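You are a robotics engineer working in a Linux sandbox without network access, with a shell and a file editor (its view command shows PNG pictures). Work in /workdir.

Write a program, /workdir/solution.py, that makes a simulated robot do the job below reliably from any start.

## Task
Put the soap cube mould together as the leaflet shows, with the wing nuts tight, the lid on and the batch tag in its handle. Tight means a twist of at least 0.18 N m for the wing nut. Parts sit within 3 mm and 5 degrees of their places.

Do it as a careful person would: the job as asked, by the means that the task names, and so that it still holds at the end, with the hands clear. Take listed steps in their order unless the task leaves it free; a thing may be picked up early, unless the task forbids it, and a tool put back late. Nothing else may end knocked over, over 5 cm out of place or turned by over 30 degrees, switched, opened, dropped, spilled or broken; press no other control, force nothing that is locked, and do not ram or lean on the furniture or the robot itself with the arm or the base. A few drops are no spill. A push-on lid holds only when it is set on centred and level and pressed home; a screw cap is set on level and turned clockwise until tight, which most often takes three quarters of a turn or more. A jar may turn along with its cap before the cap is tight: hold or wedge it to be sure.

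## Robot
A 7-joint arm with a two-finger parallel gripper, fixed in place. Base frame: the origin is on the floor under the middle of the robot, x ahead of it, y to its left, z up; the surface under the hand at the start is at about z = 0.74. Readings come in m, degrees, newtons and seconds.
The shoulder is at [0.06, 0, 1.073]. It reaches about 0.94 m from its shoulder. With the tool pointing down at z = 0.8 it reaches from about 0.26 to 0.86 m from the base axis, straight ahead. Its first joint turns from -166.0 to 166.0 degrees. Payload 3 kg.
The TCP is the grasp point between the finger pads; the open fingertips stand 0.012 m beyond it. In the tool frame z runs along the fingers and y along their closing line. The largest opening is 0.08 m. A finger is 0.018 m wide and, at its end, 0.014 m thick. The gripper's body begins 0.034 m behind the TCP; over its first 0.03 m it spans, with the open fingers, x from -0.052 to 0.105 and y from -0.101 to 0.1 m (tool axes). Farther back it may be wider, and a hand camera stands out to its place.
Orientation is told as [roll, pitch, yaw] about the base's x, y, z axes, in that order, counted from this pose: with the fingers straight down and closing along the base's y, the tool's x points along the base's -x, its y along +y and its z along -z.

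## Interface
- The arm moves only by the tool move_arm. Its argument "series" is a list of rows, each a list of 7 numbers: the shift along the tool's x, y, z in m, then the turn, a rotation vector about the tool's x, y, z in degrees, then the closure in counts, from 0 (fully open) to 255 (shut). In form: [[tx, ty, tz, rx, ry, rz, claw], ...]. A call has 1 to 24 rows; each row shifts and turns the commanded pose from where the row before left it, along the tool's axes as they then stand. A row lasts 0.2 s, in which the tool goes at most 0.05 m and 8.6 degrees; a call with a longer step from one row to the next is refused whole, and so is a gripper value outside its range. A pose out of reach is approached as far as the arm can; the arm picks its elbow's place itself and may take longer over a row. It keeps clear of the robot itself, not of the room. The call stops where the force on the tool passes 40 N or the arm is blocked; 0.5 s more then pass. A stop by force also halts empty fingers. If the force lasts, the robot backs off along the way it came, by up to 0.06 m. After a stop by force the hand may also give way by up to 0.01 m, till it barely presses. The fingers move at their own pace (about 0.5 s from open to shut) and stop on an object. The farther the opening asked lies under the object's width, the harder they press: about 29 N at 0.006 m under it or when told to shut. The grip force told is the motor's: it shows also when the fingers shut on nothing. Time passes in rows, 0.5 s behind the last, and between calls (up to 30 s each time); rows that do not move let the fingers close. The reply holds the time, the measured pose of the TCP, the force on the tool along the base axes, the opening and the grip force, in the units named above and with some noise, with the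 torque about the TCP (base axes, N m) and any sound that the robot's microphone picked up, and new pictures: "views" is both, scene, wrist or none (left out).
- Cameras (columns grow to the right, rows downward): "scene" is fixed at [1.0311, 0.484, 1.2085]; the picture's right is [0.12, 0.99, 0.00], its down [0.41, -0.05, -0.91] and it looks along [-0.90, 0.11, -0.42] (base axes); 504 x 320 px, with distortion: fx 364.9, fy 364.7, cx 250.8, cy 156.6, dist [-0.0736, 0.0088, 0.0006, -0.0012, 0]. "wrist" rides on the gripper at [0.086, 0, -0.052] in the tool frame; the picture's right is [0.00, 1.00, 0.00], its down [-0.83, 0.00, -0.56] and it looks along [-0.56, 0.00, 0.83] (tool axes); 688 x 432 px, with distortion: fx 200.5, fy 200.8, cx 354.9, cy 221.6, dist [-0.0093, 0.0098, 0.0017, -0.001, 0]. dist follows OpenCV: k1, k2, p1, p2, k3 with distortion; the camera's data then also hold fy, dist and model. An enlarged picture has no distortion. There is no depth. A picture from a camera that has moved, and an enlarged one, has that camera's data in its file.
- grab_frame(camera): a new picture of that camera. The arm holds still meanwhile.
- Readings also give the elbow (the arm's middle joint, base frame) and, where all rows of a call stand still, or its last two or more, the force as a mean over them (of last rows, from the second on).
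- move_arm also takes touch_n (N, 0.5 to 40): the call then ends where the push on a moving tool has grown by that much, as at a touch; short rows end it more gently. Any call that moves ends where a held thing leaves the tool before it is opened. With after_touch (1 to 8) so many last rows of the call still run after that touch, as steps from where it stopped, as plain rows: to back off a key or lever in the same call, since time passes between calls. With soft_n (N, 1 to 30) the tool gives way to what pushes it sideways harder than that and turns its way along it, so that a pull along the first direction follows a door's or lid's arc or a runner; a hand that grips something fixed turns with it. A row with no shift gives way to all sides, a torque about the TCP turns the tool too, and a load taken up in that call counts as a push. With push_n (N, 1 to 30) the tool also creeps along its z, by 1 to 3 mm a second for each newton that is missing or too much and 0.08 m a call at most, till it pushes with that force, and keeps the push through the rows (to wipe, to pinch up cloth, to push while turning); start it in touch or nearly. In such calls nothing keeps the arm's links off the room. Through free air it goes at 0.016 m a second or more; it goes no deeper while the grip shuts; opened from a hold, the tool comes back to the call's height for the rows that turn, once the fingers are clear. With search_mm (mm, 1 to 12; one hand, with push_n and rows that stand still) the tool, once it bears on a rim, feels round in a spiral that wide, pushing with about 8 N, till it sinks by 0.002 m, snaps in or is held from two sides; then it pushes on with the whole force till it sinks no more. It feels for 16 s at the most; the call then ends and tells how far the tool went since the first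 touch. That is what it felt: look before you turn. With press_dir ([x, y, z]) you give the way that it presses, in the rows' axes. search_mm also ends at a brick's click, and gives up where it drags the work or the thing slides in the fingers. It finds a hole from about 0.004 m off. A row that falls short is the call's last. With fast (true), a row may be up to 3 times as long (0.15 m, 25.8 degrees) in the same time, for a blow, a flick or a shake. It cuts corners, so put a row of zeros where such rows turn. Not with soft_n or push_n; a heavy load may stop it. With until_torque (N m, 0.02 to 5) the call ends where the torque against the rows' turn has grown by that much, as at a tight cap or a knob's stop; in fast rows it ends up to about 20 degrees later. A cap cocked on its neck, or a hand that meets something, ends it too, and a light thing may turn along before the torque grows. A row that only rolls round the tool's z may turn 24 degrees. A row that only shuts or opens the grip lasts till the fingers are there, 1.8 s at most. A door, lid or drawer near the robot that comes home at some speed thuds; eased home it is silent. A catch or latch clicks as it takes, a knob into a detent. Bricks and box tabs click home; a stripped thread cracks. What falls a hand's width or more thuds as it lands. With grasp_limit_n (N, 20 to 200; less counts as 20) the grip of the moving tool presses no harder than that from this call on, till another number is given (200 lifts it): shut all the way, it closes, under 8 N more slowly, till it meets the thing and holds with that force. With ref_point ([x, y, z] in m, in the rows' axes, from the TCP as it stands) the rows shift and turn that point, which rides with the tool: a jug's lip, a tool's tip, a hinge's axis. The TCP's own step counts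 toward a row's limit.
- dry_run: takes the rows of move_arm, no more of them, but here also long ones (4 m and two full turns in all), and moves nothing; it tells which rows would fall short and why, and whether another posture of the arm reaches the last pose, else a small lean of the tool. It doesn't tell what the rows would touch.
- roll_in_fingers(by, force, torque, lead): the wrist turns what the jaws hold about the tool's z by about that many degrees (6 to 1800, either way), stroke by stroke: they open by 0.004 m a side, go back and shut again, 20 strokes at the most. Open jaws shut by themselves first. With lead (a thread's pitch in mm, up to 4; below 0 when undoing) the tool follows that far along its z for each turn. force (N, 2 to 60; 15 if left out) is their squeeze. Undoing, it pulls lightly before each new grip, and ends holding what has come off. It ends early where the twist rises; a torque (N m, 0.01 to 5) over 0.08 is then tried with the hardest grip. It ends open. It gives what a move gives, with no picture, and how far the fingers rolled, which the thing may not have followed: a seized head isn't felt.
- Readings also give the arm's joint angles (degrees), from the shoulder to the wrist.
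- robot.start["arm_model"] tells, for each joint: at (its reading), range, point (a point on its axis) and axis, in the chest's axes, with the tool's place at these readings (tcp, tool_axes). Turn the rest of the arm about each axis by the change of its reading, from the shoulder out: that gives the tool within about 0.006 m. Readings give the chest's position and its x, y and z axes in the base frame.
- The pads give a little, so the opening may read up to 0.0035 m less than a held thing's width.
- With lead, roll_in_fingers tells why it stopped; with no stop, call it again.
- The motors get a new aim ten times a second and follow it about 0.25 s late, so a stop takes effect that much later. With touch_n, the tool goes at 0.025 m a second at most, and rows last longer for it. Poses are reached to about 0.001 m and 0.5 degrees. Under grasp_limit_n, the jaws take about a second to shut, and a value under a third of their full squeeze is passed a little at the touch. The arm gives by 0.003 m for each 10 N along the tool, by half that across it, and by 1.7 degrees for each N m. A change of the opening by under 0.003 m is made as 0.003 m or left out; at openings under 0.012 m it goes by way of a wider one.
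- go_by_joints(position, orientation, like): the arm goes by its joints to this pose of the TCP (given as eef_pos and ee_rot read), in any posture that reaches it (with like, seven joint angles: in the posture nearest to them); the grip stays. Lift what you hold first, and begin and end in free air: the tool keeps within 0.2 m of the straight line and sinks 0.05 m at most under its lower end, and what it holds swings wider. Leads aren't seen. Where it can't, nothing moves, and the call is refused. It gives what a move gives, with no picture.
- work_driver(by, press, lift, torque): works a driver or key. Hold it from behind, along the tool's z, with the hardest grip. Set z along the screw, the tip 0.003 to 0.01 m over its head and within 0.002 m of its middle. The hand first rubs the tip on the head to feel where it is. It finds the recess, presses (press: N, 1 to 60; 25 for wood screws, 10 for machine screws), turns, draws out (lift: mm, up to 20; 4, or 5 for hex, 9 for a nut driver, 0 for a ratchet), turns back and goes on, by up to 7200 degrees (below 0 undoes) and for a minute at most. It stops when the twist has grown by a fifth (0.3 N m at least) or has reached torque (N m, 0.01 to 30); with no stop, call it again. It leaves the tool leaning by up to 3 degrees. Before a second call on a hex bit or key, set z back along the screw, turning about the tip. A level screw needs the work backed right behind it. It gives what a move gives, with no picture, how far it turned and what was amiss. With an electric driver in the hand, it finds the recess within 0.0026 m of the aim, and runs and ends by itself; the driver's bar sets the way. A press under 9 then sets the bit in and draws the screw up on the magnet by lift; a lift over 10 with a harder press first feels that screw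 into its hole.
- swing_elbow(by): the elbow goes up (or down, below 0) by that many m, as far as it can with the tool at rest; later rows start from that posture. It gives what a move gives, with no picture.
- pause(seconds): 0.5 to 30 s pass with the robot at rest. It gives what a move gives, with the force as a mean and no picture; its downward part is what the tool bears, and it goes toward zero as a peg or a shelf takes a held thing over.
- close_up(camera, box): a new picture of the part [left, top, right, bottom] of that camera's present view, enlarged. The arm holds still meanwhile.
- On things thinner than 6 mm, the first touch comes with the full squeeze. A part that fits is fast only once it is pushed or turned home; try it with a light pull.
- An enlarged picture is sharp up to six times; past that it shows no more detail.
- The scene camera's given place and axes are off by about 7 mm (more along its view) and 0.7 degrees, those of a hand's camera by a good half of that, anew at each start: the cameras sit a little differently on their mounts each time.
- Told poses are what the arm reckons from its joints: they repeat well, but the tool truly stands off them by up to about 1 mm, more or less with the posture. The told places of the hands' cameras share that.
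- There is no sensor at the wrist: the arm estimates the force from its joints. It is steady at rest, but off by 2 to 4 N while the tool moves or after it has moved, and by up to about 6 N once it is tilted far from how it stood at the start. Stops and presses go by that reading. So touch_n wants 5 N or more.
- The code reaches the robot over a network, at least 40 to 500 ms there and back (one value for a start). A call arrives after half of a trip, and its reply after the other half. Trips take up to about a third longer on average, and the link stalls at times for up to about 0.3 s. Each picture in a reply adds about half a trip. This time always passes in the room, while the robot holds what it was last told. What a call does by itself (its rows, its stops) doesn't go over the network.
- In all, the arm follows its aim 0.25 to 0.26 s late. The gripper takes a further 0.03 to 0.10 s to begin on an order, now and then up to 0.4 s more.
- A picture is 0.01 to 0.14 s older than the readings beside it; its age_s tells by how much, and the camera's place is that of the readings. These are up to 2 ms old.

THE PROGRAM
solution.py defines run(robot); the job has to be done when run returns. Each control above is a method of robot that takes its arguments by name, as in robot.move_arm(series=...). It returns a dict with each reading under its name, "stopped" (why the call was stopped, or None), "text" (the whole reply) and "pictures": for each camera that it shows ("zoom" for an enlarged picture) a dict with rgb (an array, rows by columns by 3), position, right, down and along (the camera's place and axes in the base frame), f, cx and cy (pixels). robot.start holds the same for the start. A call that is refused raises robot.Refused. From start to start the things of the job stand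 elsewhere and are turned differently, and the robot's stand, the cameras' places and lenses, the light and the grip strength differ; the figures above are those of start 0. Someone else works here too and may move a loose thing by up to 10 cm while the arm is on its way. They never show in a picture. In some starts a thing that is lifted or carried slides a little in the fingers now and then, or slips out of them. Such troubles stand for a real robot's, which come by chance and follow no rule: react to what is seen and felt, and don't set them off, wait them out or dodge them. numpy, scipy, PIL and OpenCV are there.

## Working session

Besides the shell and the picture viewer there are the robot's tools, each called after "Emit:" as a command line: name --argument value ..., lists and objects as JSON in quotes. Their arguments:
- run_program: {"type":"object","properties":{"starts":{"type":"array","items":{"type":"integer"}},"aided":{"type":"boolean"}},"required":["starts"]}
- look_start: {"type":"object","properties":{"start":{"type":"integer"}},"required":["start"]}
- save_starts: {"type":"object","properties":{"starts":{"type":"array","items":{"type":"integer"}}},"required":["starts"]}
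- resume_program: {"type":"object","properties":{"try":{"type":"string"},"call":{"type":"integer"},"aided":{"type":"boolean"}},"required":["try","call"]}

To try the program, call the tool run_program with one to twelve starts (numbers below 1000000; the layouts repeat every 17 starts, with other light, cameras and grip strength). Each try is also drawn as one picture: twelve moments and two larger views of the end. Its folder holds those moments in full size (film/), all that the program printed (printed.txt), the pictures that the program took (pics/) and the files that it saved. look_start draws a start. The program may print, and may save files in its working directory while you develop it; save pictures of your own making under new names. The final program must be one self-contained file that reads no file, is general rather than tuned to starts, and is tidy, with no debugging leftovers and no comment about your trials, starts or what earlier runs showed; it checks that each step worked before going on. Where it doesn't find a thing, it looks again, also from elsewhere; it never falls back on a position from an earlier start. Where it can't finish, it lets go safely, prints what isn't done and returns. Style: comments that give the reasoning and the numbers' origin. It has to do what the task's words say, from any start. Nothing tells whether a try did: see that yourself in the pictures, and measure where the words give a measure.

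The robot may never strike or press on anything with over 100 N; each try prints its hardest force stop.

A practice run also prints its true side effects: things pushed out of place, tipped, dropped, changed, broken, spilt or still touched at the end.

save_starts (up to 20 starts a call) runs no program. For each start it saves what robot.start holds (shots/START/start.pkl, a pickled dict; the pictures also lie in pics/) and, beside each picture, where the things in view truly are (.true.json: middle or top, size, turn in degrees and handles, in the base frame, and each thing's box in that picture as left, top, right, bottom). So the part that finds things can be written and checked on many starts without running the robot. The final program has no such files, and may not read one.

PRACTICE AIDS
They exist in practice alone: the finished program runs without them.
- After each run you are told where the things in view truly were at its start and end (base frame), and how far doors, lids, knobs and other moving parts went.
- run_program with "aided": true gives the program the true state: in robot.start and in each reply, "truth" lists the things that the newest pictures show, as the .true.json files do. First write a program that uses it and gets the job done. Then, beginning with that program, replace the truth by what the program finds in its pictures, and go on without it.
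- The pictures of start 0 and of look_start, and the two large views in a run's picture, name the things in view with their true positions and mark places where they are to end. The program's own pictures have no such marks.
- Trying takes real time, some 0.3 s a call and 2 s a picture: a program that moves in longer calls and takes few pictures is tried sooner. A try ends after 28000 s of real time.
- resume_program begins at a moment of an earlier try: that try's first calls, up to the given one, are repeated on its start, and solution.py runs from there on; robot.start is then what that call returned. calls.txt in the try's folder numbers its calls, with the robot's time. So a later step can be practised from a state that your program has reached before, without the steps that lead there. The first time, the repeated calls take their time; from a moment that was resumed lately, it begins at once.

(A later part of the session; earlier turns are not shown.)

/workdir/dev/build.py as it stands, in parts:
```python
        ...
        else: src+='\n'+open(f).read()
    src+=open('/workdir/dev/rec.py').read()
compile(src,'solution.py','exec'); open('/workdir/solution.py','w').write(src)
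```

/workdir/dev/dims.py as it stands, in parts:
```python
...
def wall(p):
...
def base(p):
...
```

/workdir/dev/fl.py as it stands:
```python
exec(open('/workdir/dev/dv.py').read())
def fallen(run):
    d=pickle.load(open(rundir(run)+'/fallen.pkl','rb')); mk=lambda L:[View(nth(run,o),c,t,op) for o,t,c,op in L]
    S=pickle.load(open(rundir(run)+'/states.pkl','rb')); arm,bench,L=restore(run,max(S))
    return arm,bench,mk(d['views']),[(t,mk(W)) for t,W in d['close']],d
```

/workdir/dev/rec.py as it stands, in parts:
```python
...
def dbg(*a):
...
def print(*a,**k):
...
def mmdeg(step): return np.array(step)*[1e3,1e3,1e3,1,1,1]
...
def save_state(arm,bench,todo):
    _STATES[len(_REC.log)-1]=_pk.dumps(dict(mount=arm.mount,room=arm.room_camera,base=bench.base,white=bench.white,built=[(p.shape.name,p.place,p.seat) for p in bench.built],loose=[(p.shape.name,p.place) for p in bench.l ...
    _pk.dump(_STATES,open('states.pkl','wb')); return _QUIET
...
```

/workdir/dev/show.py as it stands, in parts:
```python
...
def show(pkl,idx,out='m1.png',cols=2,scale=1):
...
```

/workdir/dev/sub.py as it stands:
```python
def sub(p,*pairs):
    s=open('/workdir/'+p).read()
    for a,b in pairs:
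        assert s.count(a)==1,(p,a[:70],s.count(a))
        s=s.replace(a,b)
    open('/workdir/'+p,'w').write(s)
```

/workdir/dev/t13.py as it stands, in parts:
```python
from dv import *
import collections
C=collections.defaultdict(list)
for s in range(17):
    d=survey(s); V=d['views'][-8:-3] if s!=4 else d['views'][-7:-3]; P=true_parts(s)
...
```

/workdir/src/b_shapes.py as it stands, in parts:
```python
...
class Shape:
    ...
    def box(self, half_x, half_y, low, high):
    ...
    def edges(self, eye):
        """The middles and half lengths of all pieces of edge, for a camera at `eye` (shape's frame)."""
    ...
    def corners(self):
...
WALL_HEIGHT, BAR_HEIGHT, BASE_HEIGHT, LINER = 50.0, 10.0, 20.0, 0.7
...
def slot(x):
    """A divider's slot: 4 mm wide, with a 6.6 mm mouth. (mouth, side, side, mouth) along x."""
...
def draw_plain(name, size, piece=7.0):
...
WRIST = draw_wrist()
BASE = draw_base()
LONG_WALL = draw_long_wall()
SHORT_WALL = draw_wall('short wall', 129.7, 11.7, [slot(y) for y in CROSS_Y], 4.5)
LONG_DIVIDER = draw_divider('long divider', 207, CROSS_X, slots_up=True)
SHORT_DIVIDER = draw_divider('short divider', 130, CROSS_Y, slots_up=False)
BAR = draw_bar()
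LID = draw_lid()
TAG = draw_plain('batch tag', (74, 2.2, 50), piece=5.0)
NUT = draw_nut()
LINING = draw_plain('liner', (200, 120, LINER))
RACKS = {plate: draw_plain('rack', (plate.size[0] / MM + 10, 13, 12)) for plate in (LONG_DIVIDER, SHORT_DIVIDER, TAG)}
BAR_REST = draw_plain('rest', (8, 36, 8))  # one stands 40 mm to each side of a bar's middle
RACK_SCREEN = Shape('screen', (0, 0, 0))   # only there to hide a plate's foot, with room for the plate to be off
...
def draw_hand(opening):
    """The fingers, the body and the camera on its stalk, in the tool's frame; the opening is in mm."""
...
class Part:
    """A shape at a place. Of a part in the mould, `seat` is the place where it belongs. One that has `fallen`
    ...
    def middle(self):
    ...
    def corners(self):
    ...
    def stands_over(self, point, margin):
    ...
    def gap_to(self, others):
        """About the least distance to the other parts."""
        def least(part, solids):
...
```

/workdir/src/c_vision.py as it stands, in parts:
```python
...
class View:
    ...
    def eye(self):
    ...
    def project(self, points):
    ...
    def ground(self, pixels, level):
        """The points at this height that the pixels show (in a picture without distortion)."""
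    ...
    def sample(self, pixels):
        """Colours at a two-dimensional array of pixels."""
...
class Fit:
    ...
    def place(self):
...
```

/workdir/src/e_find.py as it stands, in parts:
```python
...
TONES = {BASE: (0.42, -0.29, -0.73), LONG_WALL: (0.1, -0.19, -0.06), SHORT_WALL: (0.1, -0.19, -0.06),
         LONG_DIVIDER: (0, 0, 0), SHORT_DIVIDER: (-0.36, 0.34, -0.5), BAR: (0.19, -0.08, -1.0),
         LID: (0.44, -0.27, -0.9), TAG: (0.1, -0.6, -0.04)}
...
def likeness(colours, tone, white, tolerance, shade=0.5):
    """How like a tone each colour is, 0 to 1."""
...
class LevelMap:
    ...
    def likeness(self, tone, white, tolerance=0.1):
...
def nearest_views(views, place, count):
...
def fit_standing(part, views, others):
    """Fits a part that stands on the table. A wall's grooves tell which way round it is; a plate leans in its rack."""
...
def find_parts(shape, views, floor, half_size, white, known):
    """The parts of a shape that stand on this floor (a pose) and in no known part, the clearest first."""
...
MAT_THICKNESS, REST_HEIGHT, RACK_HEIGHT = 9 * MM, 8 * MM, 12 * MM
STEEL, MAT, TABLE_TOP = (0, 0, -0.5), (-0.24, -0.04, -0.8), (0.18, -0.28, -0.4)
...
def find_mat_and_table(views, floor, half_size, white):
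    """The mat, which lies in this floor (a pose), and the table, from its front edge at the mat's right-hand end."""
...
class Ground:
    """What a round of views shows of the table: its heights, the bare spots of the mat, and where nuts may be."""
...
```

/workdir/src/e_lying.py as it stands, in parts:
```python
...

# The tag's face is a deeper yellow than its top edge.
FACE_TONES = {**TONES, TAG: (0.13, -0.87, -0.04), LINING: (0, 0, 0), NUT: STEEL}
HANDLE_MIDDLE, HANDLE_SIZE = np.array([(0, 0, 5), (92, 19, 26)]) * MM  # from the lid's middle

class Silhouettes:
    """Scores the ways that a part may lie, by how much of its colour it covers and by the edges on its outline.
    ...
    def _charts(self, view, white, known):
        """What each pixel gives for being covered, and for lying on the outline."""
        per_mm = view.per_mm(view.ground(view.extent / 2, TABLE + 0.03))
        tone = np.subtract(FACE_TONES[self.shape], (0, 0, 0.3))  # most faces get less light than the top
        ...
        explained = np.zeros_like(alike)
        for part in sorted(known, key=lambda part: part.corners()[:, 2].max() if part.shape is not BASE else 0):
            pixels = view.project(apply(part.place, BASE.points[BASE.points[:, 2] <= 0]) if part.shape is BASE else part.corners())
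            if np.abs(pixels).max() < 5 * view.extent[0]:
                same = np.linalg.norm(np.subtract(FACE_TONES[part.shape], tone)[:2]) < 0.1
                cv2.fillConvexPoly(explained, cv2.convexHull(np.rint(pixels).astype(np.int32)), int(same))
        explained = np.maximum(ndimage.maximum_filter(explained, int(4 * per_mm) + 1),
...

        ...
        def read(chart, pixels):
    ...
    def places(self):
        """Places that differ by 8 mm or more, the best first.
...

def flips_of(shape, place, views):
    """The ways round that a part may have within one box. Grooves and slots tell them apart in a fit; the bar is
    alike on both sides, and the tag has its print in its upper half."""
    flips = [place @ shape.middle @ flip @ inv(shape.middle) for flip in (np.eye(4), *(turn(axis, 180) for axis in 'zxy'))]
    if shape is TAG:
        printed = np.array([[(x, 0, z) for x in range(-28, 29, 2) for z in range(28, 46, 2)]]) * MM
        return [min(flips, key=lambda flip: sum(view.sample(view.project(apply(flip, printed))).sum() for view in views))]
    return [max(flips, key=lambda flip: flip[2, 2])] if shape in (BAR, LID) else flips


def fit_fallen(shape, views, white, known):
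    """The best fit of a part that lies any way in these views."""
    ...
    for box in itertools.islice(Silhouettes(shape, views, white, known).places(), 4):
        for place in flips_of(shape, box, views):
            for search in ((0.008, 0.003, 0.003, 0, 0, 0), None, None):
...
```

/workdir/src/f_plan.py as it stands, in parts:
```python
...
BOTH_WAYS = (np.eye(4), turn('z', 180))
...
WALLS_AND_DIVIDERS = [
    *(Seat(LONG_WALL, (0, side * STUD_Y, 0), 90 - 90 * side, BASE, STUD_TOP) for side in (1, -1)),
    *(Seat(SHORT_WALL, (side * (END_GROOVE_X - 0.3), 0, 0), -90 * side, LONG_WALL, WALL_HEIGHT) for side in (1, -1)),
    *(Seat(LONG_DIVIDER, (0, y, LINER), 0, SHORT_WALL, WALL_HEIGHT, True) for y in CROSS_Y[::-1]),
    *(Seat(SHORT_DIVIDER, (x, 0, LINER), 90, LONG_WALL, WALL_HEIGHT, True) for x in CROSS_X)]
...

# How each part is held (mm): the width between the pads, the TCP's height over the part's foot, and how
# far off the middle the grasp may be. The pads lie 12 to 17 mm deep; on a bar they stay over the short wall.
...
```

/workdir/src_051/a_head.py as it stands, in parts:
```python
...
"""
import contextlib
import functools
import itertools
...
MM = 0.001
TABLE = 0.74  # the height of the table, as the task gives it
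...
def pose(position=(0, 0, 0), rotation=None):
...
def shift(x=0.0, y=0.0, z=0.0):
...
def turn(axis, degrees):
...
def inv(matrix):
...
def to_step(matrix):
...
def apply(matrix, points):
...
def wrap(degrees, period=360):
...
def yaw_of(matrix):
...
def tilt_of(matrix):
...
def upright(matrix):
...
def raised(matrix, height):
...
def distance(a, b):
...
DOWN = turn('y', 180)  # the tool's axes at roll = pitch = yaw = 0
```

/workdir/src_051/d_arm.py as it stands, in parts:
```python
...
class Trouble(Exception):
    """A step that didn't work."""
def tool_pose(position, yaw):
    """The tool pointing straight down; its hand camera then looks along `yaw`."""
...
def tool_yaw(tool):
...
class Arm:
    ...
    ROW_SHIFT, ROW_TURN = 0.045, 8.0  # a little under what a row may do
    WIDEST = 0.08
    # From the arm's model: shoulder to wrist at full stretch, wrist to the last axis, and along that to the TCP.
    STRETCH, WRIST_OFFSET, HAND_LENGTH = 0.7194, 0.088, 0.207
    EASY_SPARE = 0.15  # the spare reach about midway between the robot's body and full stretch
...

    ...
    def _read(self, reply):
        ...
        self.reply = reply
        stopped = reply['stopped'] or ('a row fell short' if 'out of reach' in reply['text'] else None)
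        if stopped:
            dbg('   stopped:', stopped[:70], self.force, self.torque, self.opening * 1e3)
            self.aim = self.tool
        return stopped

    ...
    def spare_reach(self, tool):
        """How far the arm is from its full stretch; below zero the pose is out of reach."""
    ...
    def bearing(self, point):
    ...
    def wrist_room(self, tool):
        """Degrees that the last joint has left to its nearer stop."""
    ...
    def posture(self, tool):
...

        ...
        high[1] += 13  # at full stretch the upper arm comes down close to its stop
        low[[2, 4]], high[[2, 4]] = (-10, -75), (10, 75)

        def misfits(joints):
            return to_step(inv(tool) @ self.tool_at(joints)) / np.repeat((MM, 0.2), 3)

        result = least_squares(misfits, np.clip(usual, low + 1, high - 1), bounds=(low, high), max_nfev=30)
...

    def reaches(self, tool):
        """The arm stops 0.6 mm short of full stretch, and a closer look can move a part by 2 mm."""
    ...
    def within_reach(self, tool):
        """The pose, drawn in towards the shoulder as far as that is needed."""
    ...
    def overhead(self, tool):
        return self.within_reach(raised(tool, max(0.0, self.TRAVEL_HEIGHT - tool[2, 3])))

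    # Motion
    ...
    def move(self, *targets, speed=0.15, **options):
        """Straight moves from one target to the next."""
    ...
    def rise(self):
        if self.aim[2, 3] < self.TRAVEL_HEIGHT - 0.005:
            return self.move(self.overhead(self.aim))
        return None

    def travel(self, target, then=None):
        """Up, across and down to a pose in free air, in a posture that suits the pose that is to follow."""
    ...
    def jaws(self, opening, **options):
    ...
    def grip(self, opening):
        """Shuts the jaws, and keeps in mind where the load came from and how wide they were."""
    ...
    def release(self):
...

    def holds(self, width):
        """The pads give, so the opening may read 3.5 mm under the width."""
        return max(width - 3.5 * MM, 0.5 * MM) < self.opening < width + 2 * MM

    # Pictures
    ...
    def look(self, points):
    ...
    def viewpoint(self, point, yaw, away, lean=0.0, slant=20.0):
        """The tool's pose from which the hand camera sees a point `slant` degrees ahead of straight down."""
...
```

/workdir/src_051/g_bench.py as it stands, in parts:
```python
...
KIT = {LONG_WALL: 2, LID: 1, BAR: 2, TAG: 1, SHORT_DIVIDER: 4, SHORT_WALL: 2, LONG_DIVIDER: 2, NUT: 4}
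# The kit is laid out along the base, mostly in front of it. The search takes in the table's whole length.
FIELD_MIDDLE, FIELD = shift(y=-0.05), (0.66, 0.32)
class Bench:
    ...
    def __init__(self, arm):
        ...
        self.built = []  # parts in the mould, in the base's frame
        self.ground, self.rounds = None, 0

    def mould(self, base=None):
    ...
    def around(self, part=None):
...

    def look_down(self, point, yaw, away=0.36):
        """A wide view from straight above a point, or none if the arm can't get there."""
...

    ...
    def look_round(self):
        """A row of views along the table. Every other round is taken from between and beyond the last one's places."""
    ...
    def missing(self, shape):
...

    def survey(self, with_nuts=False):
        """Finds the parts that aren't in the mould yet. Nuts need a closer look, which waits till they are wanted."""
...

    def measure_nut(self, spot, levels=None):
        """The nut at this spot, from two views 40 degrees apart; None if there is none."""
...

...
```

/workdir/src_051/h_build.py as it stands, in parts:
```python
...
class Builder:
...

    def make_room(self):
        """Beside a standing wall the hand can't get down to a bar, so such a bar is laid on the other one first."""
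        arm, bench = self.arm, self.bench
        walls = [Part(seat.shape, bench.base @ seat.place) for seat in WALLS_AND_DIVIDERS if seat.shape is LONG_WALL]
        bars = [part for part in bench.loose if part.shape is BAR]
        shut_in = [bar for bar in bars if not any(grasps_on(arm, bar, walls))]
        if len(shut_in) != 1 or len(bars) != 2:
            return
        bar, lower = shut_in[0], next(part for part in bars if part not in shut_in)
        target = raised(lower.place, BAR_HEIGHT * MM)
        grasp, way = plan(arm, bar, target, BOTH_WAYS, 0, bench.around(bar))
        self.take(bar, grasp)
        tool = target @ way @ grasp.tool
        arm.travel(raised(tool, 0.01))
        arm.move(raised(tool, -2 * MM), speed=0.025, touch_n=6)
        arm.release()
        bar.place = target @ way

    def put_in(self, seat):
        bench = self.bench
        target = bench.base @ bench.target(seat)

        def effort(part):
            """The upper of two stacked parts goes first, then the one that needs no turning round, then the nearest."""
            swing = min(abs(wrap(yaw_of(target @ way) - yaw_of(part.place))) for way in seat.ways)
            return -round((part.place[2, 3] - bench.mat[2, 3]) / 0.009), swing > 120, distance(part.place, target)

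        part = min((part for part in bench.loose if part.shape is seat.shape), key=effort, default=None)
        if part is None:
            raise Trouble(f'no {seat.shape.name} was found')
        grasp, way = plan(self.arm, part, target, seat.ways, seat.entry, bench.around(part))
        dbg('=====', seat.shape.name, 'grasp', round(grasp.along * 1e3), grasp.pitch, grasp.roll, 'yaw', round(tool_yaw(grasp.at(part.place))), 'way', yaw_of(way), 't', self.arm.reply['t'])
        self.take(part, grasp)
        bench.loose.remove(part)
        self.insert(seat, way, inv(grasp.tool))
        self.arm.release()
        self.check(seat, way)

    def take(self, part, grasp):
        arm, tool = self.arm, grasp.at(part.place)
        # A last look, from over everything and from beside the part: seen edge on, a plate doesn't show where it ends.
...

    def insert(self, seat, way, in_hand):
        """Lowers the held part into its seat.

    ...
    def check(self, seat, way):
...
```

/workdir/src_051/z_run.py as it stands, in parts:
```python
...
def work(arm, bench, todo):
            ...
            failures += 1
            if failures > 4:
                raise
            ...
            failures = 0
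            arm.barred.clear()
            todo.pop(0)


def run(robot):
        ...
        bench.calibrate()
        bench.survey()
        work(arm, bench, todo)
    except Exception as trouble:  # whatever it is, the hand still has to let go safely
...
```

View /workdir/m1.png

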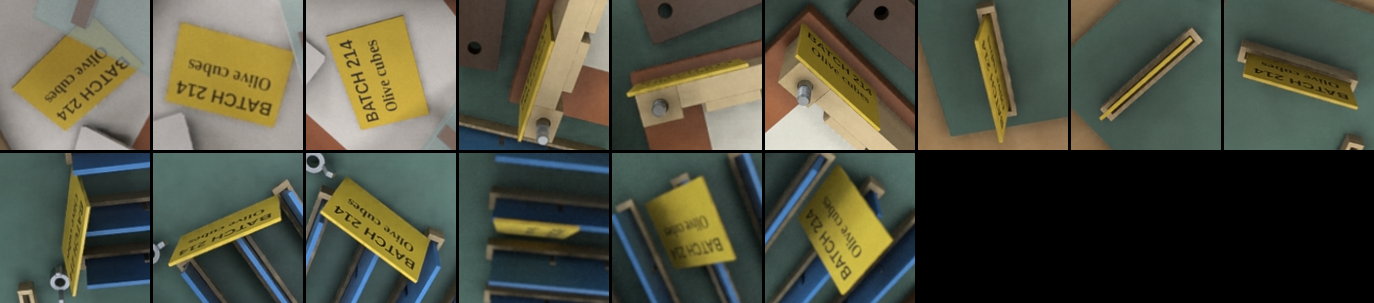

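```bash
cd /workdir && cat > /tmp/e.py <<'E'
exec(open('/workdir/dev/sub.py').read())
sub('src/e_lying.py',
('''def flips_of(shape, place, views):
    """The ways round that a part may have within one box. Grooves and slots tell them apart in a fit; the bar is
    alike on both sides, and the tag has its print in its upper half."""
''','''def ink_on(tag, views, white):
    """How much print shows where a tag at this place has its first line; its foot is blank."""
    line, ink = apply(tag, np.array([[(x, 0, z) for x in range(-32, 33)] for z in range(34, 48)]) * MM), 0
    for view in views:
        colours = view.sample(view.project(line))
        paper = ndimage.grey_closing(colours, (7, 7, 1))
        ink += np.sum(likeness(paper, FACE_TONES[TAG], white, 0.2, 1.0) * (1 - colours[..., 1] / (paper[..., 1] + 1)))
    return ink


def flips_of(shape, place, views, white):
    """The ways round that a part may have within one box. Grooves and slots tell them apart in a fit; the bar is
    alike on both sides."""
'''),
("""        printed = np.array([[(x, 0, z) for x in range(-28, 29, 2) for z in range(28, 46, 2)]]) * MM
        return [min(flips, key=lambda flip: sum(view.sample(view.project(apply(flip, printed))).sum() for view in views))]
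""","""        return [max(flips, key=lambda flip: ink_on(flip, views, white))]
"""),("flips_of(shape, box, views)","flips_of(shape, box, views, white)"))
E
python3 /tmp/e.py; cat > /tmp/a.py <<'E'
exec(open('/workdir/dev/fl.py').read())
for run in sorted(glob.glob('/workdir/runs/049*')+glob.glob('/workdir/runs/050*')):
    run=os.path.basename(run); arm,bench,V,C,d=fallen(run); known=bench.around()+[Part(LINING,bench.base)]
    mat,tab=find_mat_and_table(V[:5],bench.mat@FIELD_MIDDLE,FIELD,bench.white)
    mat,tab=find_mat_and_table(V[5:],bench.mat@FIELD_MIDDLE,FIELD,bench.white)
    for t,W in C:
        if t['name']!='batch tag': continue
        f=fit_fallen(TAG,W,bench.white,known); p=f.place
        print(run,t,'tilt %.0f'%tilt_of(p),[round(ink_on(q,W,bench.white)) for q in (p,p@TAG.middle@turn('x',180)@inv(TAG.middle))])
E
python3 /tmp/a.py | cut -c1-260
```

```text
  mat [-428. -178.] [426. 156.] -5.3290705182007514e-14 table edge [-2.6   0.02] 0.9952509919419843
  mat [-428. -178.] [-28. 156.] -5.3290705182007514e-14 table edge [34.64  0.01] 0.9545524156247155
049_start1 {'name': 'batch tag', 'centre': [0.173, 0.623, 0.77], 'size': [0.074, 0.002, 0.05], 'yaw': -24.0, 'tilt': 90, 'foot_top_z': [0.769, 0.771]} tilt 89 [328, 47]
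  mat [-428. -178.] [428. 156.] -5.3290705182007514e-14 table edge [2.7  1.27] 0.9958303114745617
  mat [-426. -178.] [428. 156.] -5.3290705182007514e-14 table edge [2.42 1.19] 0.9927779316755855
049_start3 {'name': 'batch tag', 'centre': [0.219, 0.595, 0.794], 'size': [0.074, 0.002, 0.05], 'yaw': 179.0, 'tilt': 180, 'foot_top_z': [0.769, 0.819]} tilt 176 [128, 56]
  mat [-428. -176.] [426. 158.] -5.3290705182007514e-14 table edge [-6.42 -0.35] 0.9934394990512581
  mat [-428. -176.] [428. 156.] -5.3290705182007514e-14 table edge [-6.56 -0.39] 0.9920324610553012
050_start10 {'name': 'batch tag', 'centre': [0.303, 0.688, 0.769], 'size': [0.074, 0.002, 0.05], 'yaw': 0.0, 'tilt': 90, 'foot_top_z': [0.76, 0.778]} tilt 90 [260, 57]
  mat [-429.72 -176.83] [426.35 155.48] 0.199999999999946 table edge [-0.13 -0.41] 0.993057912070703
  mat [-428. -176.] [426. 158.] -5.3290705182007514e-14 table edge [ 0.24 -0.38] 0.9813577430106061
050_start11 {'name': 'batch tag', 'centre': [0.39, 0.554, 0.767], 'size': [0.074, 0.002, 0.05], 'yaw': 109.0, 'tilt': 104, 'foot_top_z': [0.759, 0.776]} tilt 103 [305, 60]
  mat [-428. -180.] [430. 156.] -5.3290705182007514e-14 table edge [1.34 0.03] 0.9953095279270255
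  mat [-428. -178.] [430. 156.] -5.3290705182007514e-14 table edge [-0.53 -0.02] 0.9937350794311809
050_start12 {'name': 'batch tag', 'centre': [0.411, 0.543, 0.762], 'size': [0.074, 0.002, 0.05], 'yaw': 6.0, 'tilt': 90, 'foot_top_z': [0.761, 0.763]} tilt 90 [277, 40]
  mat [-428.53 -179.53] [426.6  157.47] -0.20000000000005258 table edge [2.93 0.26] 0.9956684353108916
  mat [-428.53 -177.89] [426.6  157.47] -0.20000000000005258 table edge [0.49 0.15] 0.9955589424216034
050_start13 {'name': 'batch tag', 'centre': [0.535, 0.537, 0.774], 'size': [0.074, 0.002, 0.05], 'yaw': 0.0, 'tilt': 7, 'foot_top_z': [0.749, 0.799]} tilt 8 [199, 84]
  mat [-428.28 -177.3 ] [426.53 157.15] 0.199999999999946 table edge [-12.33  -0.02] 0.9942235538546959
  mat [-428.32 -177.47] [426.53 157.13] 0.199999999999946 table edge [-12.27  -0.04] 0.9929738857397786
050_start15 {'name': 'batch tag', 'centre': [0.208, 0.605, 0.82], 'size': [0.074, 0.002, 0.05], 'yaw': 1.0, 'tilt': 90, 'foot_top_z': [0.819, 0.821]} tilt 90 [310, 74]
  mat [-426. -178.] [428. 156.] -5.3290705182007514e-14 table edge [11.62  1.42] 0.9939292534055932
  mat [-426.6  -177.82] [428.46 155.44] 0.199999999999946 table edge [9.12 1.12] 0.9913417964182323
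  mat [-428.24 -178.79] [428.98 156.94] 0.3999999999999453 table edge [-9.86 -1.22] 0.9959539369802558
  mat [-427.28 -178.86] [428.59 156.94] 0.3999999999999453 table edge [-9.23 -1.22] 0.994087003710582
050_start5 {'name': 'batch tag', 'centre': [0.415, 0.489, 0.78], 'size': [0.074, 0.002, 0.05], 'yaw': -12.0, 'tilt': 14, 'foot_top_z': [0.749, 0.81]} tilt 14 [279, 76]
  mat [-426. -176.] [428. 156.] -5.3290705182007514e-14 table edge [ 9.22 -0.17] 0.992803480334645
  mat [-426. -176.] [428. 156.] -5.3290705182007514e-14 table edge [ 8.9  -0.34] 0.9847053652030293
050_start8 {'name': 'batch tag', 'centre': [0.334, 0.603, 0.781], 'size': [0.074, 0.002, 0.05], 'yaw': 0.0, 'tilt': 90, 'foot_top_z': [0.749, 0.812]} tilt 90 [184, 43]
```

```bash
cd /workdir && cat > /tmp/e.py <<'E'
exec(open('/workdir/dev/sub.py').read())
sub('src/d_arm.py',
('''        low[[2, 4]], high[[2, 4]] = (-10, -75), (10, 75)
''','''        low[[2, 4]], high[[2, 4]] = (-10, -75), (10, 75)
        if abs(tool[2, 1]) > 0.95:
            # Only at the table's edge does the tool lie on its side, with the forearm a quarter turned.
            usual, high[4] = np.array([usual[0] - 20, 67, 8, 87, 106, 74, -67]), 120
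'''),
('''        return self.within_reach(raised(tool, max(0.0, self.TRAVEL_HEIGHT - tool[2, 3])))
''','''        """The pose at the height for travel, which is more if the hand's 0.2 m of width hang down."""
        return self.within_reach(raised(tool, max(0.0, self.TRAVEL_HEIGHT + 0.1 * abs(tool[2, 1]) - tool[2, 3])))
'''),
('''        if self.aim[2, 3] < self.TRAVEL_HEIGHT - 0.005:
            return self.move(self.overhead(self.aim))
        return None
''','''        above = self.overhead(self.aim)
        return self.move(above) if above[2, 3] > self.aim[2, 3] + 0.005 else None
'''),
('''        if stopped:
            raise Trouble(f'the arm was stopped on its way: {stopped}')
''','''        if stopped == self.FELL_SHORT:
            self.barred.append(target)
        if stopped:
            raise Trouble(f'the arm was stopped on its way: {stopped}')
'''),
("('a row fell short' if","(self.FELL_SHORT if"),
("""    WIDEST = 0.08
""","""    WIDEST = 0.08
    FELL_SHORT = 'a row fell short'
"""))
s=open('src/f_plan.py').read()
a=s.index('# How each part is held')
s=s[:a]+'''# How a part is held (mm): the width between the pads, the TCP's height over the part's foot, how far off the middle
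# the grasp may be, how much higher, and by how many degrees rolled over.
Hold = collections.namedtuple('Hold', 'width height along highers roll', defaults=((0, 4), 18))
# The pads lie 14 to 18 mm deep. On a bar they end 1.5 mm over its foot, as one comes down over the short wall.
HOLDS = {LONG_WALL: Hold(20, 45, 30), SHORT_WALL: Hold(11.7, 46, 45), LONG_DIVIDER: Hold(3, 42, 80),
         SHORT_DIVIDER: Hold(3, 42, 40), LID: Hold(19, 30, 30), TAG: Hold(2.2, 48, 20),
         BAR: Hold(35.8, 13.8, 50, (0, 1.2, 2.5, 4), 0)}
RACK_LEAN = 12  # the slots are 5.7 mm wide and 12 mm deep


class Grasp:
    """The tool on a part: `along` it from its middle, the camera at one end or the other, pitched about
    the closing line. For more reach it may come rolled over; the part then lines up with the pads.
    For more room under the hand it may grip `higher` than is usual."""

    def __init__(self, hold, along, end, pitch, roll, higher):
        self.along, self.end, self.pitch, self.roll = along * MM, end, pitch, roll
        self.width, self.height = hold.width * MM, (hold.height + higher) * MM
        self.opening = self.width + 11 * MM
        self.awkwardness = (along / 40) ** 2 + (pitch / 9) ** 2 + (roll / 3) ** 2 + higher
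        # Rolled over a part that lies flat, the hand goes deeper, till its upper finger is down at the part.
        self.sink = self.width / 2 * np.sin(np.radians(abs(roll))) if hold.width > hold.height else 0

    @property
    def tool(self):
        """The tool in the frame of the part that it holds."""
        return shift(self.along, 0, self.height) @ turn('y', self.pitch) @ turn('z', self.end) @ DOWN

    def at(self, part):
        """The tool's pose for taking the part. A plate in its rack leans with it, about the middle of the slot."""
        lean = np.clip(self.roll, -RACK_LEAN, RACK_LEAN) if part.shape in RACKS and not part.fallen else 0
        leaning = part.place @ shift(z=4 * MM) @ turn('x', lean) @ shift(z=self.height - 4 * MM)
        if self.sink:
            leaning = leaning @ shift(z=-self.height) @ turn('x', self.roll) @ shift(z=self.height - self.sink) @ turn('x', -self.roll)
        return leaning @ turn('x', self.roll - lean) @ shift(z=-self.height) @ self.tool


@functools.lru_cache
def grasps_for(hold):
    grid = itertools.product(np.linspace(-1, 1, 11) * hold.along, (0, 180), range(-28, 29, 4),
                             range(-hold.roll, hold.roll + 1, 2), hold.highers)
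    return [Grasp(hold, *choice) for choice in grid]


def hand_gap(tool, opening, parts):
    """The least distance from the hand to these parts; from the wrist too, if the hand leans enough to bring that down."""
    near = [part for part in parts if distance(part.place, tool) < 0.2 + part.shape.radii[2]]
    gap = Part(draw_hand(round(opening / MM)), tool).gap_to(near)
    return min(gap, Part(WRIST, tool).gap_to(parts)) if gap > 0 and 35 < tilt_of(tool @ DOWN) < 80 else gap


def grasps_on(arm, part, hold, around):
    """The grasps on a part that the arm reaches with the hand clear of the parts around, the plainest first."""
    # With the camera at one end the last joint may be near its stop, which leaves it no room to go on.
    cramped = {end: max(0, 30 - arm.wrist_room(part.place @ turn('z', end) @ DOWN)) for end in (0, 180)}
    for grasp in sorted(grasps_for(hold), key=lambda grasp: grasp.awkwardness + cramped[grasp.end] / 5):
        tool = grasp.at(part)
        if arm.spare_reach(tool) > 0 and hand_gap(tool, grasp.opening, around) > 1.5 * MM and arm.reaches(tool):
            yield grasp


def plan(arm, part, hold, target, ways, entry, around):
    """The plainest grasp that also serves at the target, with the way round that the part goes there; or None."""
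    # Of two ways round, the one with the smaller swing keeps the part's ends off the surroundings.
    ways = sorted(ways, key=lambda way: abs(wrap(yaw_of(target @ way) - yaw_of(part.place))))
    for grasp, way in ((grasp, way) for grasp in grasps_on(arm, part, hold, around) for way in ways):
        tool = target @ way @ grasp.tool
        if arm.reaches(tool) and arm.reaches(raised(tool, entry + 5 * MM)) and hand_gap(tool, grasp.opening, around) > MM:
            return grasp, way
    return None


# All the quarter turns of a box, except those that only swap its sides.
QUARTER_TURNS = [pose(rotation=matrix) for matrix in Rotation.create_group('O').as_matrix().round() if matrix[:, 1].sum() > 0]


def boxes_of(part):
    """The part as a plain box that stands on one of its lower faces and fits between the jaws, the most level first.

    Yields the quarter turn from the part's axes to the box's, the box, and how to hold it.
    """
    middle = part.place @ part.shape.middle
    for quarter in sorted(QUARTER_TURNS, key=lambda quarter: -(middle @ quarter)[2, 2]):
        length, width, height = np.abs(part.shape.size / MM @ quarter[:3, :3])
        if (middle @ quarter)[2, 2] < 0.5:
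            return
        if np.array_equal(quarter, np.eye(4)):
            yield quarter, part, HOLDS[part.shape]
        elif width < 60:
            box = Part(draw_plain(part.shape.name, (length, width, height)), middle @ quarter @ shift(z=-height / 2 * MM), fallen=True)
            # The fingers are planned to end 2 mm over its foot at the least.
            yield quarter, box, Hold(width, max(height - 3, 14.3), max(length / 2 - 12, 0), (0, 1.2, 2.5) if height < 15 else (0, 4))
'''
open('src/f_plan.py','w').write(s)
sub('src/a_head.py',("import contextlib\n","import collections\nimport contextlib\n"))
E
python3 /tmp/e.py
```

```text
(no output)
```

```bash
cd /workdir && cat > /tmp/e.py <<'E'
exec(open('/workdir/dev/sub.py').read())
sub('src/f_plan.py',
("""        # Rolled over a part that lies flat, the hand goes deeper, till its upper finger is down at the part.
        self.sink = self.width / 2 * np.sin(np.radians(abs(roll))) if hold.width > hold.height else 0
""","""        self.flat = hold.width > hold.height
"""),
('''        """The tool's pose for taking the part. A plate in its rack leans with it, about the middle of the slot."""
''','''        """The tool's pose for taking the part."""
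        if self.flat:
            # Rolled over, the hand goes deeper, till its upper finger is down at the part too.
            return part.place @ turn('x', self.roll) @ shift(z=-self.width / 2 * np.sin(np.radians(abs(self.roll)))) @ self.tool
        # A plate in its rack leans with the tool, about the middle of the slot.
'''),
("""        if self.sink:
            leaning = leaning @ shift(z=-self.height) @ turn('x', self.roll) @ shift(z=self.height - self.sink) @ turn('x', -self.roll)
""",""),
("""        if np.array_equal(quarter, np.eye(4)):
            yield quarter, part, HOLDS[part.shape]
""","""        if part.shape is LID and np.array_equal(quarter, np.eye(4)):
            yield quarter, part, HOLDS[LID]
"""))
s=open('src/g_bench.py').read()
a=s.index('    def survey(self'); b=s.index('    def measure_nut')
s=s[:a]+'''    def on_table(self, point):
        """Whether a point lies in the field that is searched; the leaflet stands 70 mm behind the base."""
        x, y, _ = apply(inv(self.mat), point)
        return abs(x) < 0.62 and -0.29 < y < 0.16

    def find_standing(self, shape, views):
        # A bar lies on its rests or on the other bar; what has been moved may be off the mat.
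        levels = (REST_HEIGHT, REST_HEIGHT + BAR_HEIGHT * MM, 0, -MAT_THICKNESS) if shape is BAR else (0, -MAT_THICKNESS)
        for level in levels:
            yield from find_parts(shape, views, raised(self.mat @ FIELD_MIDDLE, level), FIELD, self.white, self.around())

    def first_survey(self):
        """Finds the parts as they were laid out, and with them their racks and rests."""
        views = self.look_round()
        mat, self.table = find_mat_and_table(views, self.mat @ FIELD_MIDDLE, FIELD, self.white)
        self.fixtures = [self.table, mat]
        for shape in DROPPED_IN:
            for part in itertools.islice(self.find_standing(shape, views), KIT[shape]):
                self.loose.append(part)
                foot = raised(part.place, self.mat[2, 3] - part.place[2, 3])
                if shape in RACKS:
                    self.fixtures.append(Part(RACKS[shape], foot))
                elif shape is BAR:
                    self.fixtures += [Part(BAR_REST, foot @ shift(x)) for x in (-0.04, 0.04)]
        dbg('survey', len(views), 'views, missing', [shape.name for shape in KIT if self.missing(shape)])
        if any(map(self.missing, DROPPED_IN)):
            self.survey()

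    def survey(self, with_nuts=False):
        """Checks the known parts and searches for the others. Nuts are only looked for once they are wanted."""
        views = []
        for _ in range(2):
            views += self.look_round()
            self.loose = [part for part in self.loose if part.shape is not NUT and (
                part.fallen or fit_standing(part, nearest_views(views, part.place, 2), self.around(part)).support > 0.5)]
            for shape in filter(self.missing, DROPPED_IN):
                self.search(shape, views)
            if with_nuts:
                self.search_nuts(views)
            dbg('survey', len(views), 'views, missing', [shape.name for shape in KIT if self.missing(shape)])
            if not any(map(self.missing, KIT if with_nuts else DROPPED_IN)):
                return

    def search(self, shape, views):
        """Looks closely wherever a missing part may be: where one seems to stand, where there is most of its
        colour, and at the mould, on whose walls a wall's colour doesn't show."""
        stands = [part.middle() for part in itertools.islice(self.find_standing(shape, views), self.missing(shape))]
        coloured = (apply(place, shape.middle[:3, 3]) for place in Silhouettes(shape, views, self.white, self.around()).places())
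        seen, doubtful = [], []
        for spot in [*stands, *itertools.islice(coloured, 12), self.base[:3, 3]]:
            if self.missing(shape) and self.on_table(spot) and all(np.linalg.norm((spot - other)[:2]) > 0.06 for other in seen):
                seen.append(spot)
                part, support = self.measure(shape, spot)
                # A true fit finds 0.7 of the edges or more, unless other things cover much; a false one finds up to 0.6.
                if support > 0.68:
                    self.loose.append(part)
                elif support > 0.55:
                    doubtful.append((support, part))
        if doubtful and self.missing(shape):
            self.loose.append(max(doubtful, key=lambda entry: entry[0])[1])

    def measure(self, shape, spot):
        """The part near a spot, however it lies, and the support that views from three sides give it."""
        arm, views = self.arm, []
        arm.jaws(arm.WIDEST)
        for side, lean, slant in ((-60, 0, 28), (0, 15, 5), (60, 0, 28)):
            with contextlib.suppress(Trouble):
                arm.travel(arm.viewpoint(spot, arm.bearing(spot) + side, 0.3, lean, slant))
                views.append(arm.look(spot + 0.15 * np.r_[np.eye(3)[:2], -np.eye(3)[:2]]))
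        if len(views) < 2:
            return None, 0
        fit = fit_fallen(shape, views, self.white, self.around())
        part, support = Part(shape, fit.place, fallen=True), fit.support
        # A plate that has dropped back into its rack is gripped as before, which lets it lean.
        rack = next((rack for rack in self.fixtures if rack.shape is RACKS.get(shape) and distance(rack.place, part.place) < 0.012), None)
        if rack and tilt_of(part.place) < 20:
            fit = fit_standing(Part(shape, rack.place), views, self.around())
            if fit.support > max(0.68, support - 0.1):
                part, support = Part(shape, upright(fit.place)), fit.support
        dbg('  measured', shape.name, 'near', spot * 1e3, 'at', part.middle() * 1e3, 'tilt', tilt_of(part.place), 'yaw', yaw_of(part.place), 'fallen', part.fallen, support)
        return part, support

    def search_nuts(self, views):
        self.ground = Ground(views, self.mat @ FIELD_MIDDLE, FIELD, self.white, self.around())
        spots = list(filter(self.on_table, self.ground.spots))[:7]
        dbg('spots', *[apply(inv(self.base), spot)[:2].round(3) * 1e3 for spot in spots])
        spots = (spot for spot in spots if not any(part.stands_over(spot, 0.008) for part in self.loose))
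        for nut in itertools.islice(filter(None, map(self.measure_nut, spots)), self.missing(NUT)):
            self.loose.append(nut)

'''+s[b:]
open('src/g_bench.py','w').write(s)
sub('src/g_bench.py',
("# The kit is laid out","DROPPED_IN = [shape for shape in KIT if shape is not NUT]\n# The kit is laid out"),
("""        self.ground, self.rounds = None, 0
""","""        self.fixtures = []  # the table, the mat, and the racks and rests on it
        self.snags = []  # where the fingers have met something
        self.table, self.ground, self.rounds = None, None, 0
"""),
("""    def look_down(self""","""    def obstacles(self):
        return self.around() + self.fixtures + self.snags

    def look_down(self"""))
sub('src/e_lying.py',
("""        for part in sorted(known, key=lambda part: part.corners()[:, 2].max() if part.shape is not BASE else 0):
            pixels = view.project(apply(part.place, BASE.points[BASE.points[:, 2] <= 0]) if part.shape is BASE else part.corners())
            if np.abs(pixels).max() < 5 * view.extent[0]:
                same = np.linalg.norm(np.subtract(FACE_TONES[part.shape], tone)[:2]) < 0.1
""","""        base = next(part for part in known if part.shape is BASE)
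        for part in [Part(BOARD, raised(base.place, -BOARD.size[2])), Part(LINING, base.place), *known]:
            pixels = view.project(part.corners())
            if part is not base and np.abs(pixels).max() < 5 * view.extent[0]:
                same = np.linalg.norm(np.subtract(FACE_TONES[part.shape], tone)[:2]) < 0.1
"""),
("""# The tag's face is a deeper yellow than its top edge.
FACE_TONES = {**TONES, TAG: (0.13, -0.87, -0.04), LINING: (0, 0, 0), NUT: STEEL}
""","""# The base's two colours. The tag's face is a deeper yellow than its top edge.
BOARD, LINING = draw_plain('board', (290, 180, 16.5)), draw_plain('liner', (200, 120, LINER))
FACE_TONES = {**TONES, TAG: (0.13, -0.87, -0.04), BOARD: TONES[BASE], LINING: (0, 0, 0), NUT: STEEL}
"""))
sub('src/b_shapes.py',("LINING = draw_plain('liner', (200, 120, LINER))\n",""),
("BAR_REST =","SNAG = draw_plain('snag', (6, 6, 6))\nBAR_REST ="))
s=open('src/h_build.py').read()
a=s.index('    def make_room'); b=s.index('    def insert')
s=s[:a]+'''    def make_room(self):
        """Beside a standing wall the hand can't get down to a bar, so such a bar is laid on the other one first."""
        arm, bench = self.arm, self.bench
        walls = [Part(seat.shape, bench.base @ seat.place) for seat in WALLS_AND_DIVIDERS if seat.shape is LONG_WALL]
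        bars = [part for part in bench.loose if part.shape is BAR]
        shut_in = [bar for bar in bars if not any(grasps_on(arm, bar, HOLDS[BAR], walls))]
        if len(shut_in) != 1 or len(bars) != 2:
            return
        bar, lower = shut_in[0], next(part for part in bars if part not in shut_in)
        target = raised(lower.place, BAR_HEIGHT * MM)
        bench.loose.remove(bar)
        planned = plan(arm, bar, HOLDS[BAR], target, BOTH_WAYS, 0, bench.obstacles())
        if planned is None:
            bench.loose.append(self.lay_out(bar))
            return
        grasp, way = planned
        self.take(bar, grasp)
        tool = target @ way @ grasp.tool
        arm.travel(raised(tool, 0.01))
        arm.move(raised(tool, -2 * MM), speed=0.025, touch_n=6)
        arm.release()
        bench.loose.append(Part(BAR, target @ way, fallen=lower.fallen))

    def put_in(self, seat):
        bench = self.bench
        target = bench.base @ bench.target(seat)

        def effort(part):
            """A fallen part goes first, and the upper of two; then one that needs no turning round, then the nearest."""
            swing = min(abs(wrap(yaw_of(target @ way) - yaw_of(part.place))) for way in seat.ways)
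            on_top = any(other.stands_over(part.middle(), 0) and other.middle()[2] < part.middle()[2] for other in like)
            return not on_top, not part.fallen, swing > 120, distance(part.place, target)

        like = [part for part in bench.loose if part.shape is seat.shape]
        if not like:
            raise Trouble(f'no {seat.shape.name} was found')
        part = min(like, key=effort)
        bench.loose.remove(part)
        moves = 0
        while not (planned := plan(self.arm, part, HOLDS[seat.shape], target, seat.ways, seat.entry, bench.obstacles())):
            moves += 1
            if moves > 3:
                raise Trouble(f'no grasp on the {seat.shape.name} serves at its seat')
            part = self.lay_out(part)
        grasp, way = planned
        dbg('=====', seat.shape.name, 'grasp', round(grasp.along * 1e3), grasp.pitch, grasp.roll, grasp.height * 1e3, 'yaw', round(tool_yaw(grasp.at(part))), 'way', yaw_of(way), 'fallen' * part.fallen, 't', self.arm.reply['t'])
        self.take(part, grasp)
        self.insert(seat, way, inv(grasp.tool))
        self.arm.release()
        self.check(seat, way)

    def lay_out(self, part):
        """Takes a part as it lies to the free end of the table, and returns it as it is found there.

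        Lying on a face, it can only be pinched by its edges. It is left with its top over the table's edge, where
        the fingers get at both faces. A wall, bar or lid that is the right way up is set on its foot. Any other
        is let go leaning by 30 degrees, so that it falls on a face.
        """
        arm, bench, shape = self.arm, self.bench, part.shape
        for quarter, box, hold in boxes_of(part):
            on_face = quarter[2, 1] == 1 and shape is not BAR
            stays = on_face or quarter[2, 2] == 1 and shape not in RACKS
            yard = bench.table.place @ shift(max(0.07, box.shape.size[0] / 2 + 0.008), 0.035 if on_face else 0.09)
            # The plan leaves 12 mm under the part, which may slide or swivel in the fingers.
            target = yard @ shift(z=0.012) @ (turn('z', 180) if stays else turn('x', -30))
            planned = plan(arm, box, hold, target, BOTH_WAYS[:1] if on_face else BOTH_WAYS, 0.03, bench.obstacles())
            if planned:
                break
        else:
            raise Trouble(f'the hand finds no room at the {shape.name}')
        grasp, way = planned
        dbg('===== lay out', shape.name, 'on face', on_face, 'stays', stays, 'grasp', round(grasp.along * 1e3), grasp.pitch, grasp.roll, grasp.height * 1e3, 'yaw', round(tool_yaw(grasp.at(box))), 't', arm.reply['t'])
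        self.take(box, grasp, to_ground=grasp.flat)
        setting = target @ way @ grasp.tool
        arm.travel(raised(setting, 0.03), setting)
        arm.move(raised(setting, -0.018), speed=0.012, touch_n=6)
        dbg('  set down', mmdeg(to_step(inv(setting) @ arm.tool)), arm.force, arm.opening * 1e3)
        arm.release()
        if on_face:
            # Now that it lies flat, it is pinched afresh and slid out till its middle is 5 mm from the edge.
            arm.move(raised(setting, -0.019), speed=0.006, touch_n=5)
            arm.move(raised(arm.aim, 0.5 * MM))
            arm.grip(grasp.opening)
            dbg('  pinched', arm.opening * 1e3, arm.force, arm.tool[2, 3] * 1e3)
            arm.move(shift(*-0.03 * yard[:3, 1]) @ arm.aim, speed=0.03, rest=1)
            arm.release()
        arm.move(arm.aim @ shift(z=-0.03), speed=0.05)
        part, support = bench.measure(shape, yard[:3, 3])
        if support < 0.6:
            raise Trouble(f'the {shape.name} is not where it was set down')
        return part

    def look_again(self, part, grasp):
        """A last look, from over everything and from beside the part: seen edge on, a plate doesn't show where it ends."""
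        arm, tool = self.arm, grasp.at(part)
        lookouts = (shift(*side * part.place[:3, 1]) @ raised(tool, self.bench.mat[2, 3] + 0.13 - tool[2, 3]) for side in (-0.05, 0.05))
        arm.travel(arm.within_reach(min(lookouts, key=lambda pose: abs(arm.spare_reach(pose) - arm.EASY_SPARE))), tool)
        arm.jaws(0.05)
        fit = fit_standing(part, [arm.look(part.corners())], self.bench.around())
        dbg('  part ', mmdeg(fit.freedoms[0].step), fit.support, fit.cross_support, len(fit.weights))
        shifted = fit.cross_support < 0.66 and part.shape not in self.doubted
        if shifted or fit.support < 0.6 or abs(wrap(yaw_of(fit.place) - yaw_of(part.place))) > 90:
            self.doubted.add(part.shape)
            raise Trouble(f'the {part.shape.name} is not where it was')
        part.place = upright(fit.place)

    def take(self, part, grasp, to_ground=False):
        """Grips a part and lifts it clear. For a thin one the fingers go on by up to 4.5 mm, till they meet the ground."""
        arm = self.arm
        if not part.fallen:
            self.look_again(part, grasp)
        tool = grasp.at(part)
        before = arm.within_reach(tool @ shift(z=-0.025))
        if part.fallen:
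            arm.travel(arm.overhead(before), tool)
        arm.jaws(grasp.opening + (0 if grasp.flat else 0.08 * np.sin(np.radians(abs(grasp.roll)))))
        above = arm.within_reach(raised(before, 0.045))
        if arm.move(above, before) or arm.move(tool, speed=0.025, touch_n=self.TOUCH, rest=1) and distance(arm.tool, tool) > 2 * MM:
            self.bench.snags.append(Part(SNAG, tool @ shift(y=grasp.opening / 2 + 0.007)))
            raise Trouble(f'the fingers met something beside the {part.shape.name}')
        if to_ground:
            arm.move(arm.within_reach(tool @ shift(z=4.5 * MM)), speed=0.006, touch_n=5)
            dbg('  at ground', mmdeg(to_step(inv(tool) @ arm.tool)), arm.force)
        arm.grip(grasp.opening)
        # A plate comes out of its rack the way that it leans.
        up = (0, 0, 1) if part.fallen else (tool @ inv(grasp.tool))[:3, 2]
        arm.move(arm.within_reach(shift(*np.multiply(up, 0.025)) @ arm.aim), speed=0.04)
        dbg('  lifted', arm.opening * 1e3, arm.force, arm.torque)
        if not arm.holds(grasp.width, 3 * MM if to_ground else 0):
            raise Trouble(f'the fingers missed the {part.shape.name}')
        if abs(tool[2, 1]) > 0.5:
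            # The hand is turned upright before it goes over anything.
            arm.rise()
            arm.travel(arm.within_reach(tool_pose(arm.aim[:3, 3], tool_yaw(tool))))

'''+s[b:]
open('src/h_build.py','w').write(s)
sub('src/d_arm.py',('''    def holds(self, width):
        """The pads give, so the opening may read 3.5 mm under the width."""
        return max(width - 3.5 * MM, 0.5 * MM) < self.opening < width + 2 * MM
''','''    def holds(self, width, slack=0.0):
        """The pads give, so the opening may read 3.5 mm under the width."""
        return max(width - 3.5 * MM - slack, 0.5 * MM) < self.opening < width + 2 * MM + slack
'''))
sub('src/z_run.py',("""        arm.release()
    arm.rise()
""","""        arm.release()
    if arm.aim[2, 3] < TABLE + 0.12:
        arm.move(arm.within_reach(arm.aim @ shift(z=-0.025)), speed=0.06)
    arm.rise()
"""),("failures > 4","failures > 7"),("""            arm.barred.clear()
""","""            arm.barred.clear()
            bench.snags.clear()
"""),("        bench.survey()\n        work","        bench.first_survey()\n        work"))
sub('dev/rec.py',("loose=[(p.shape.name,p.place) for p in bench.loose],","loose=[(p.shape.name,p.place) for p in bench.loose],fallen=[p.fallen for p in bench.loose],fixtures=[(p.shape.name,p.shape.size,p.place) for p in bench.fixtures],"))
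E
python3 /tmp/e.py; grep -n "sub\b\|def sub" dev/sub.py | head -3; python3 dev/build.py && echo ok
```

```text
1:def sub(p,*pairs):
ok
```

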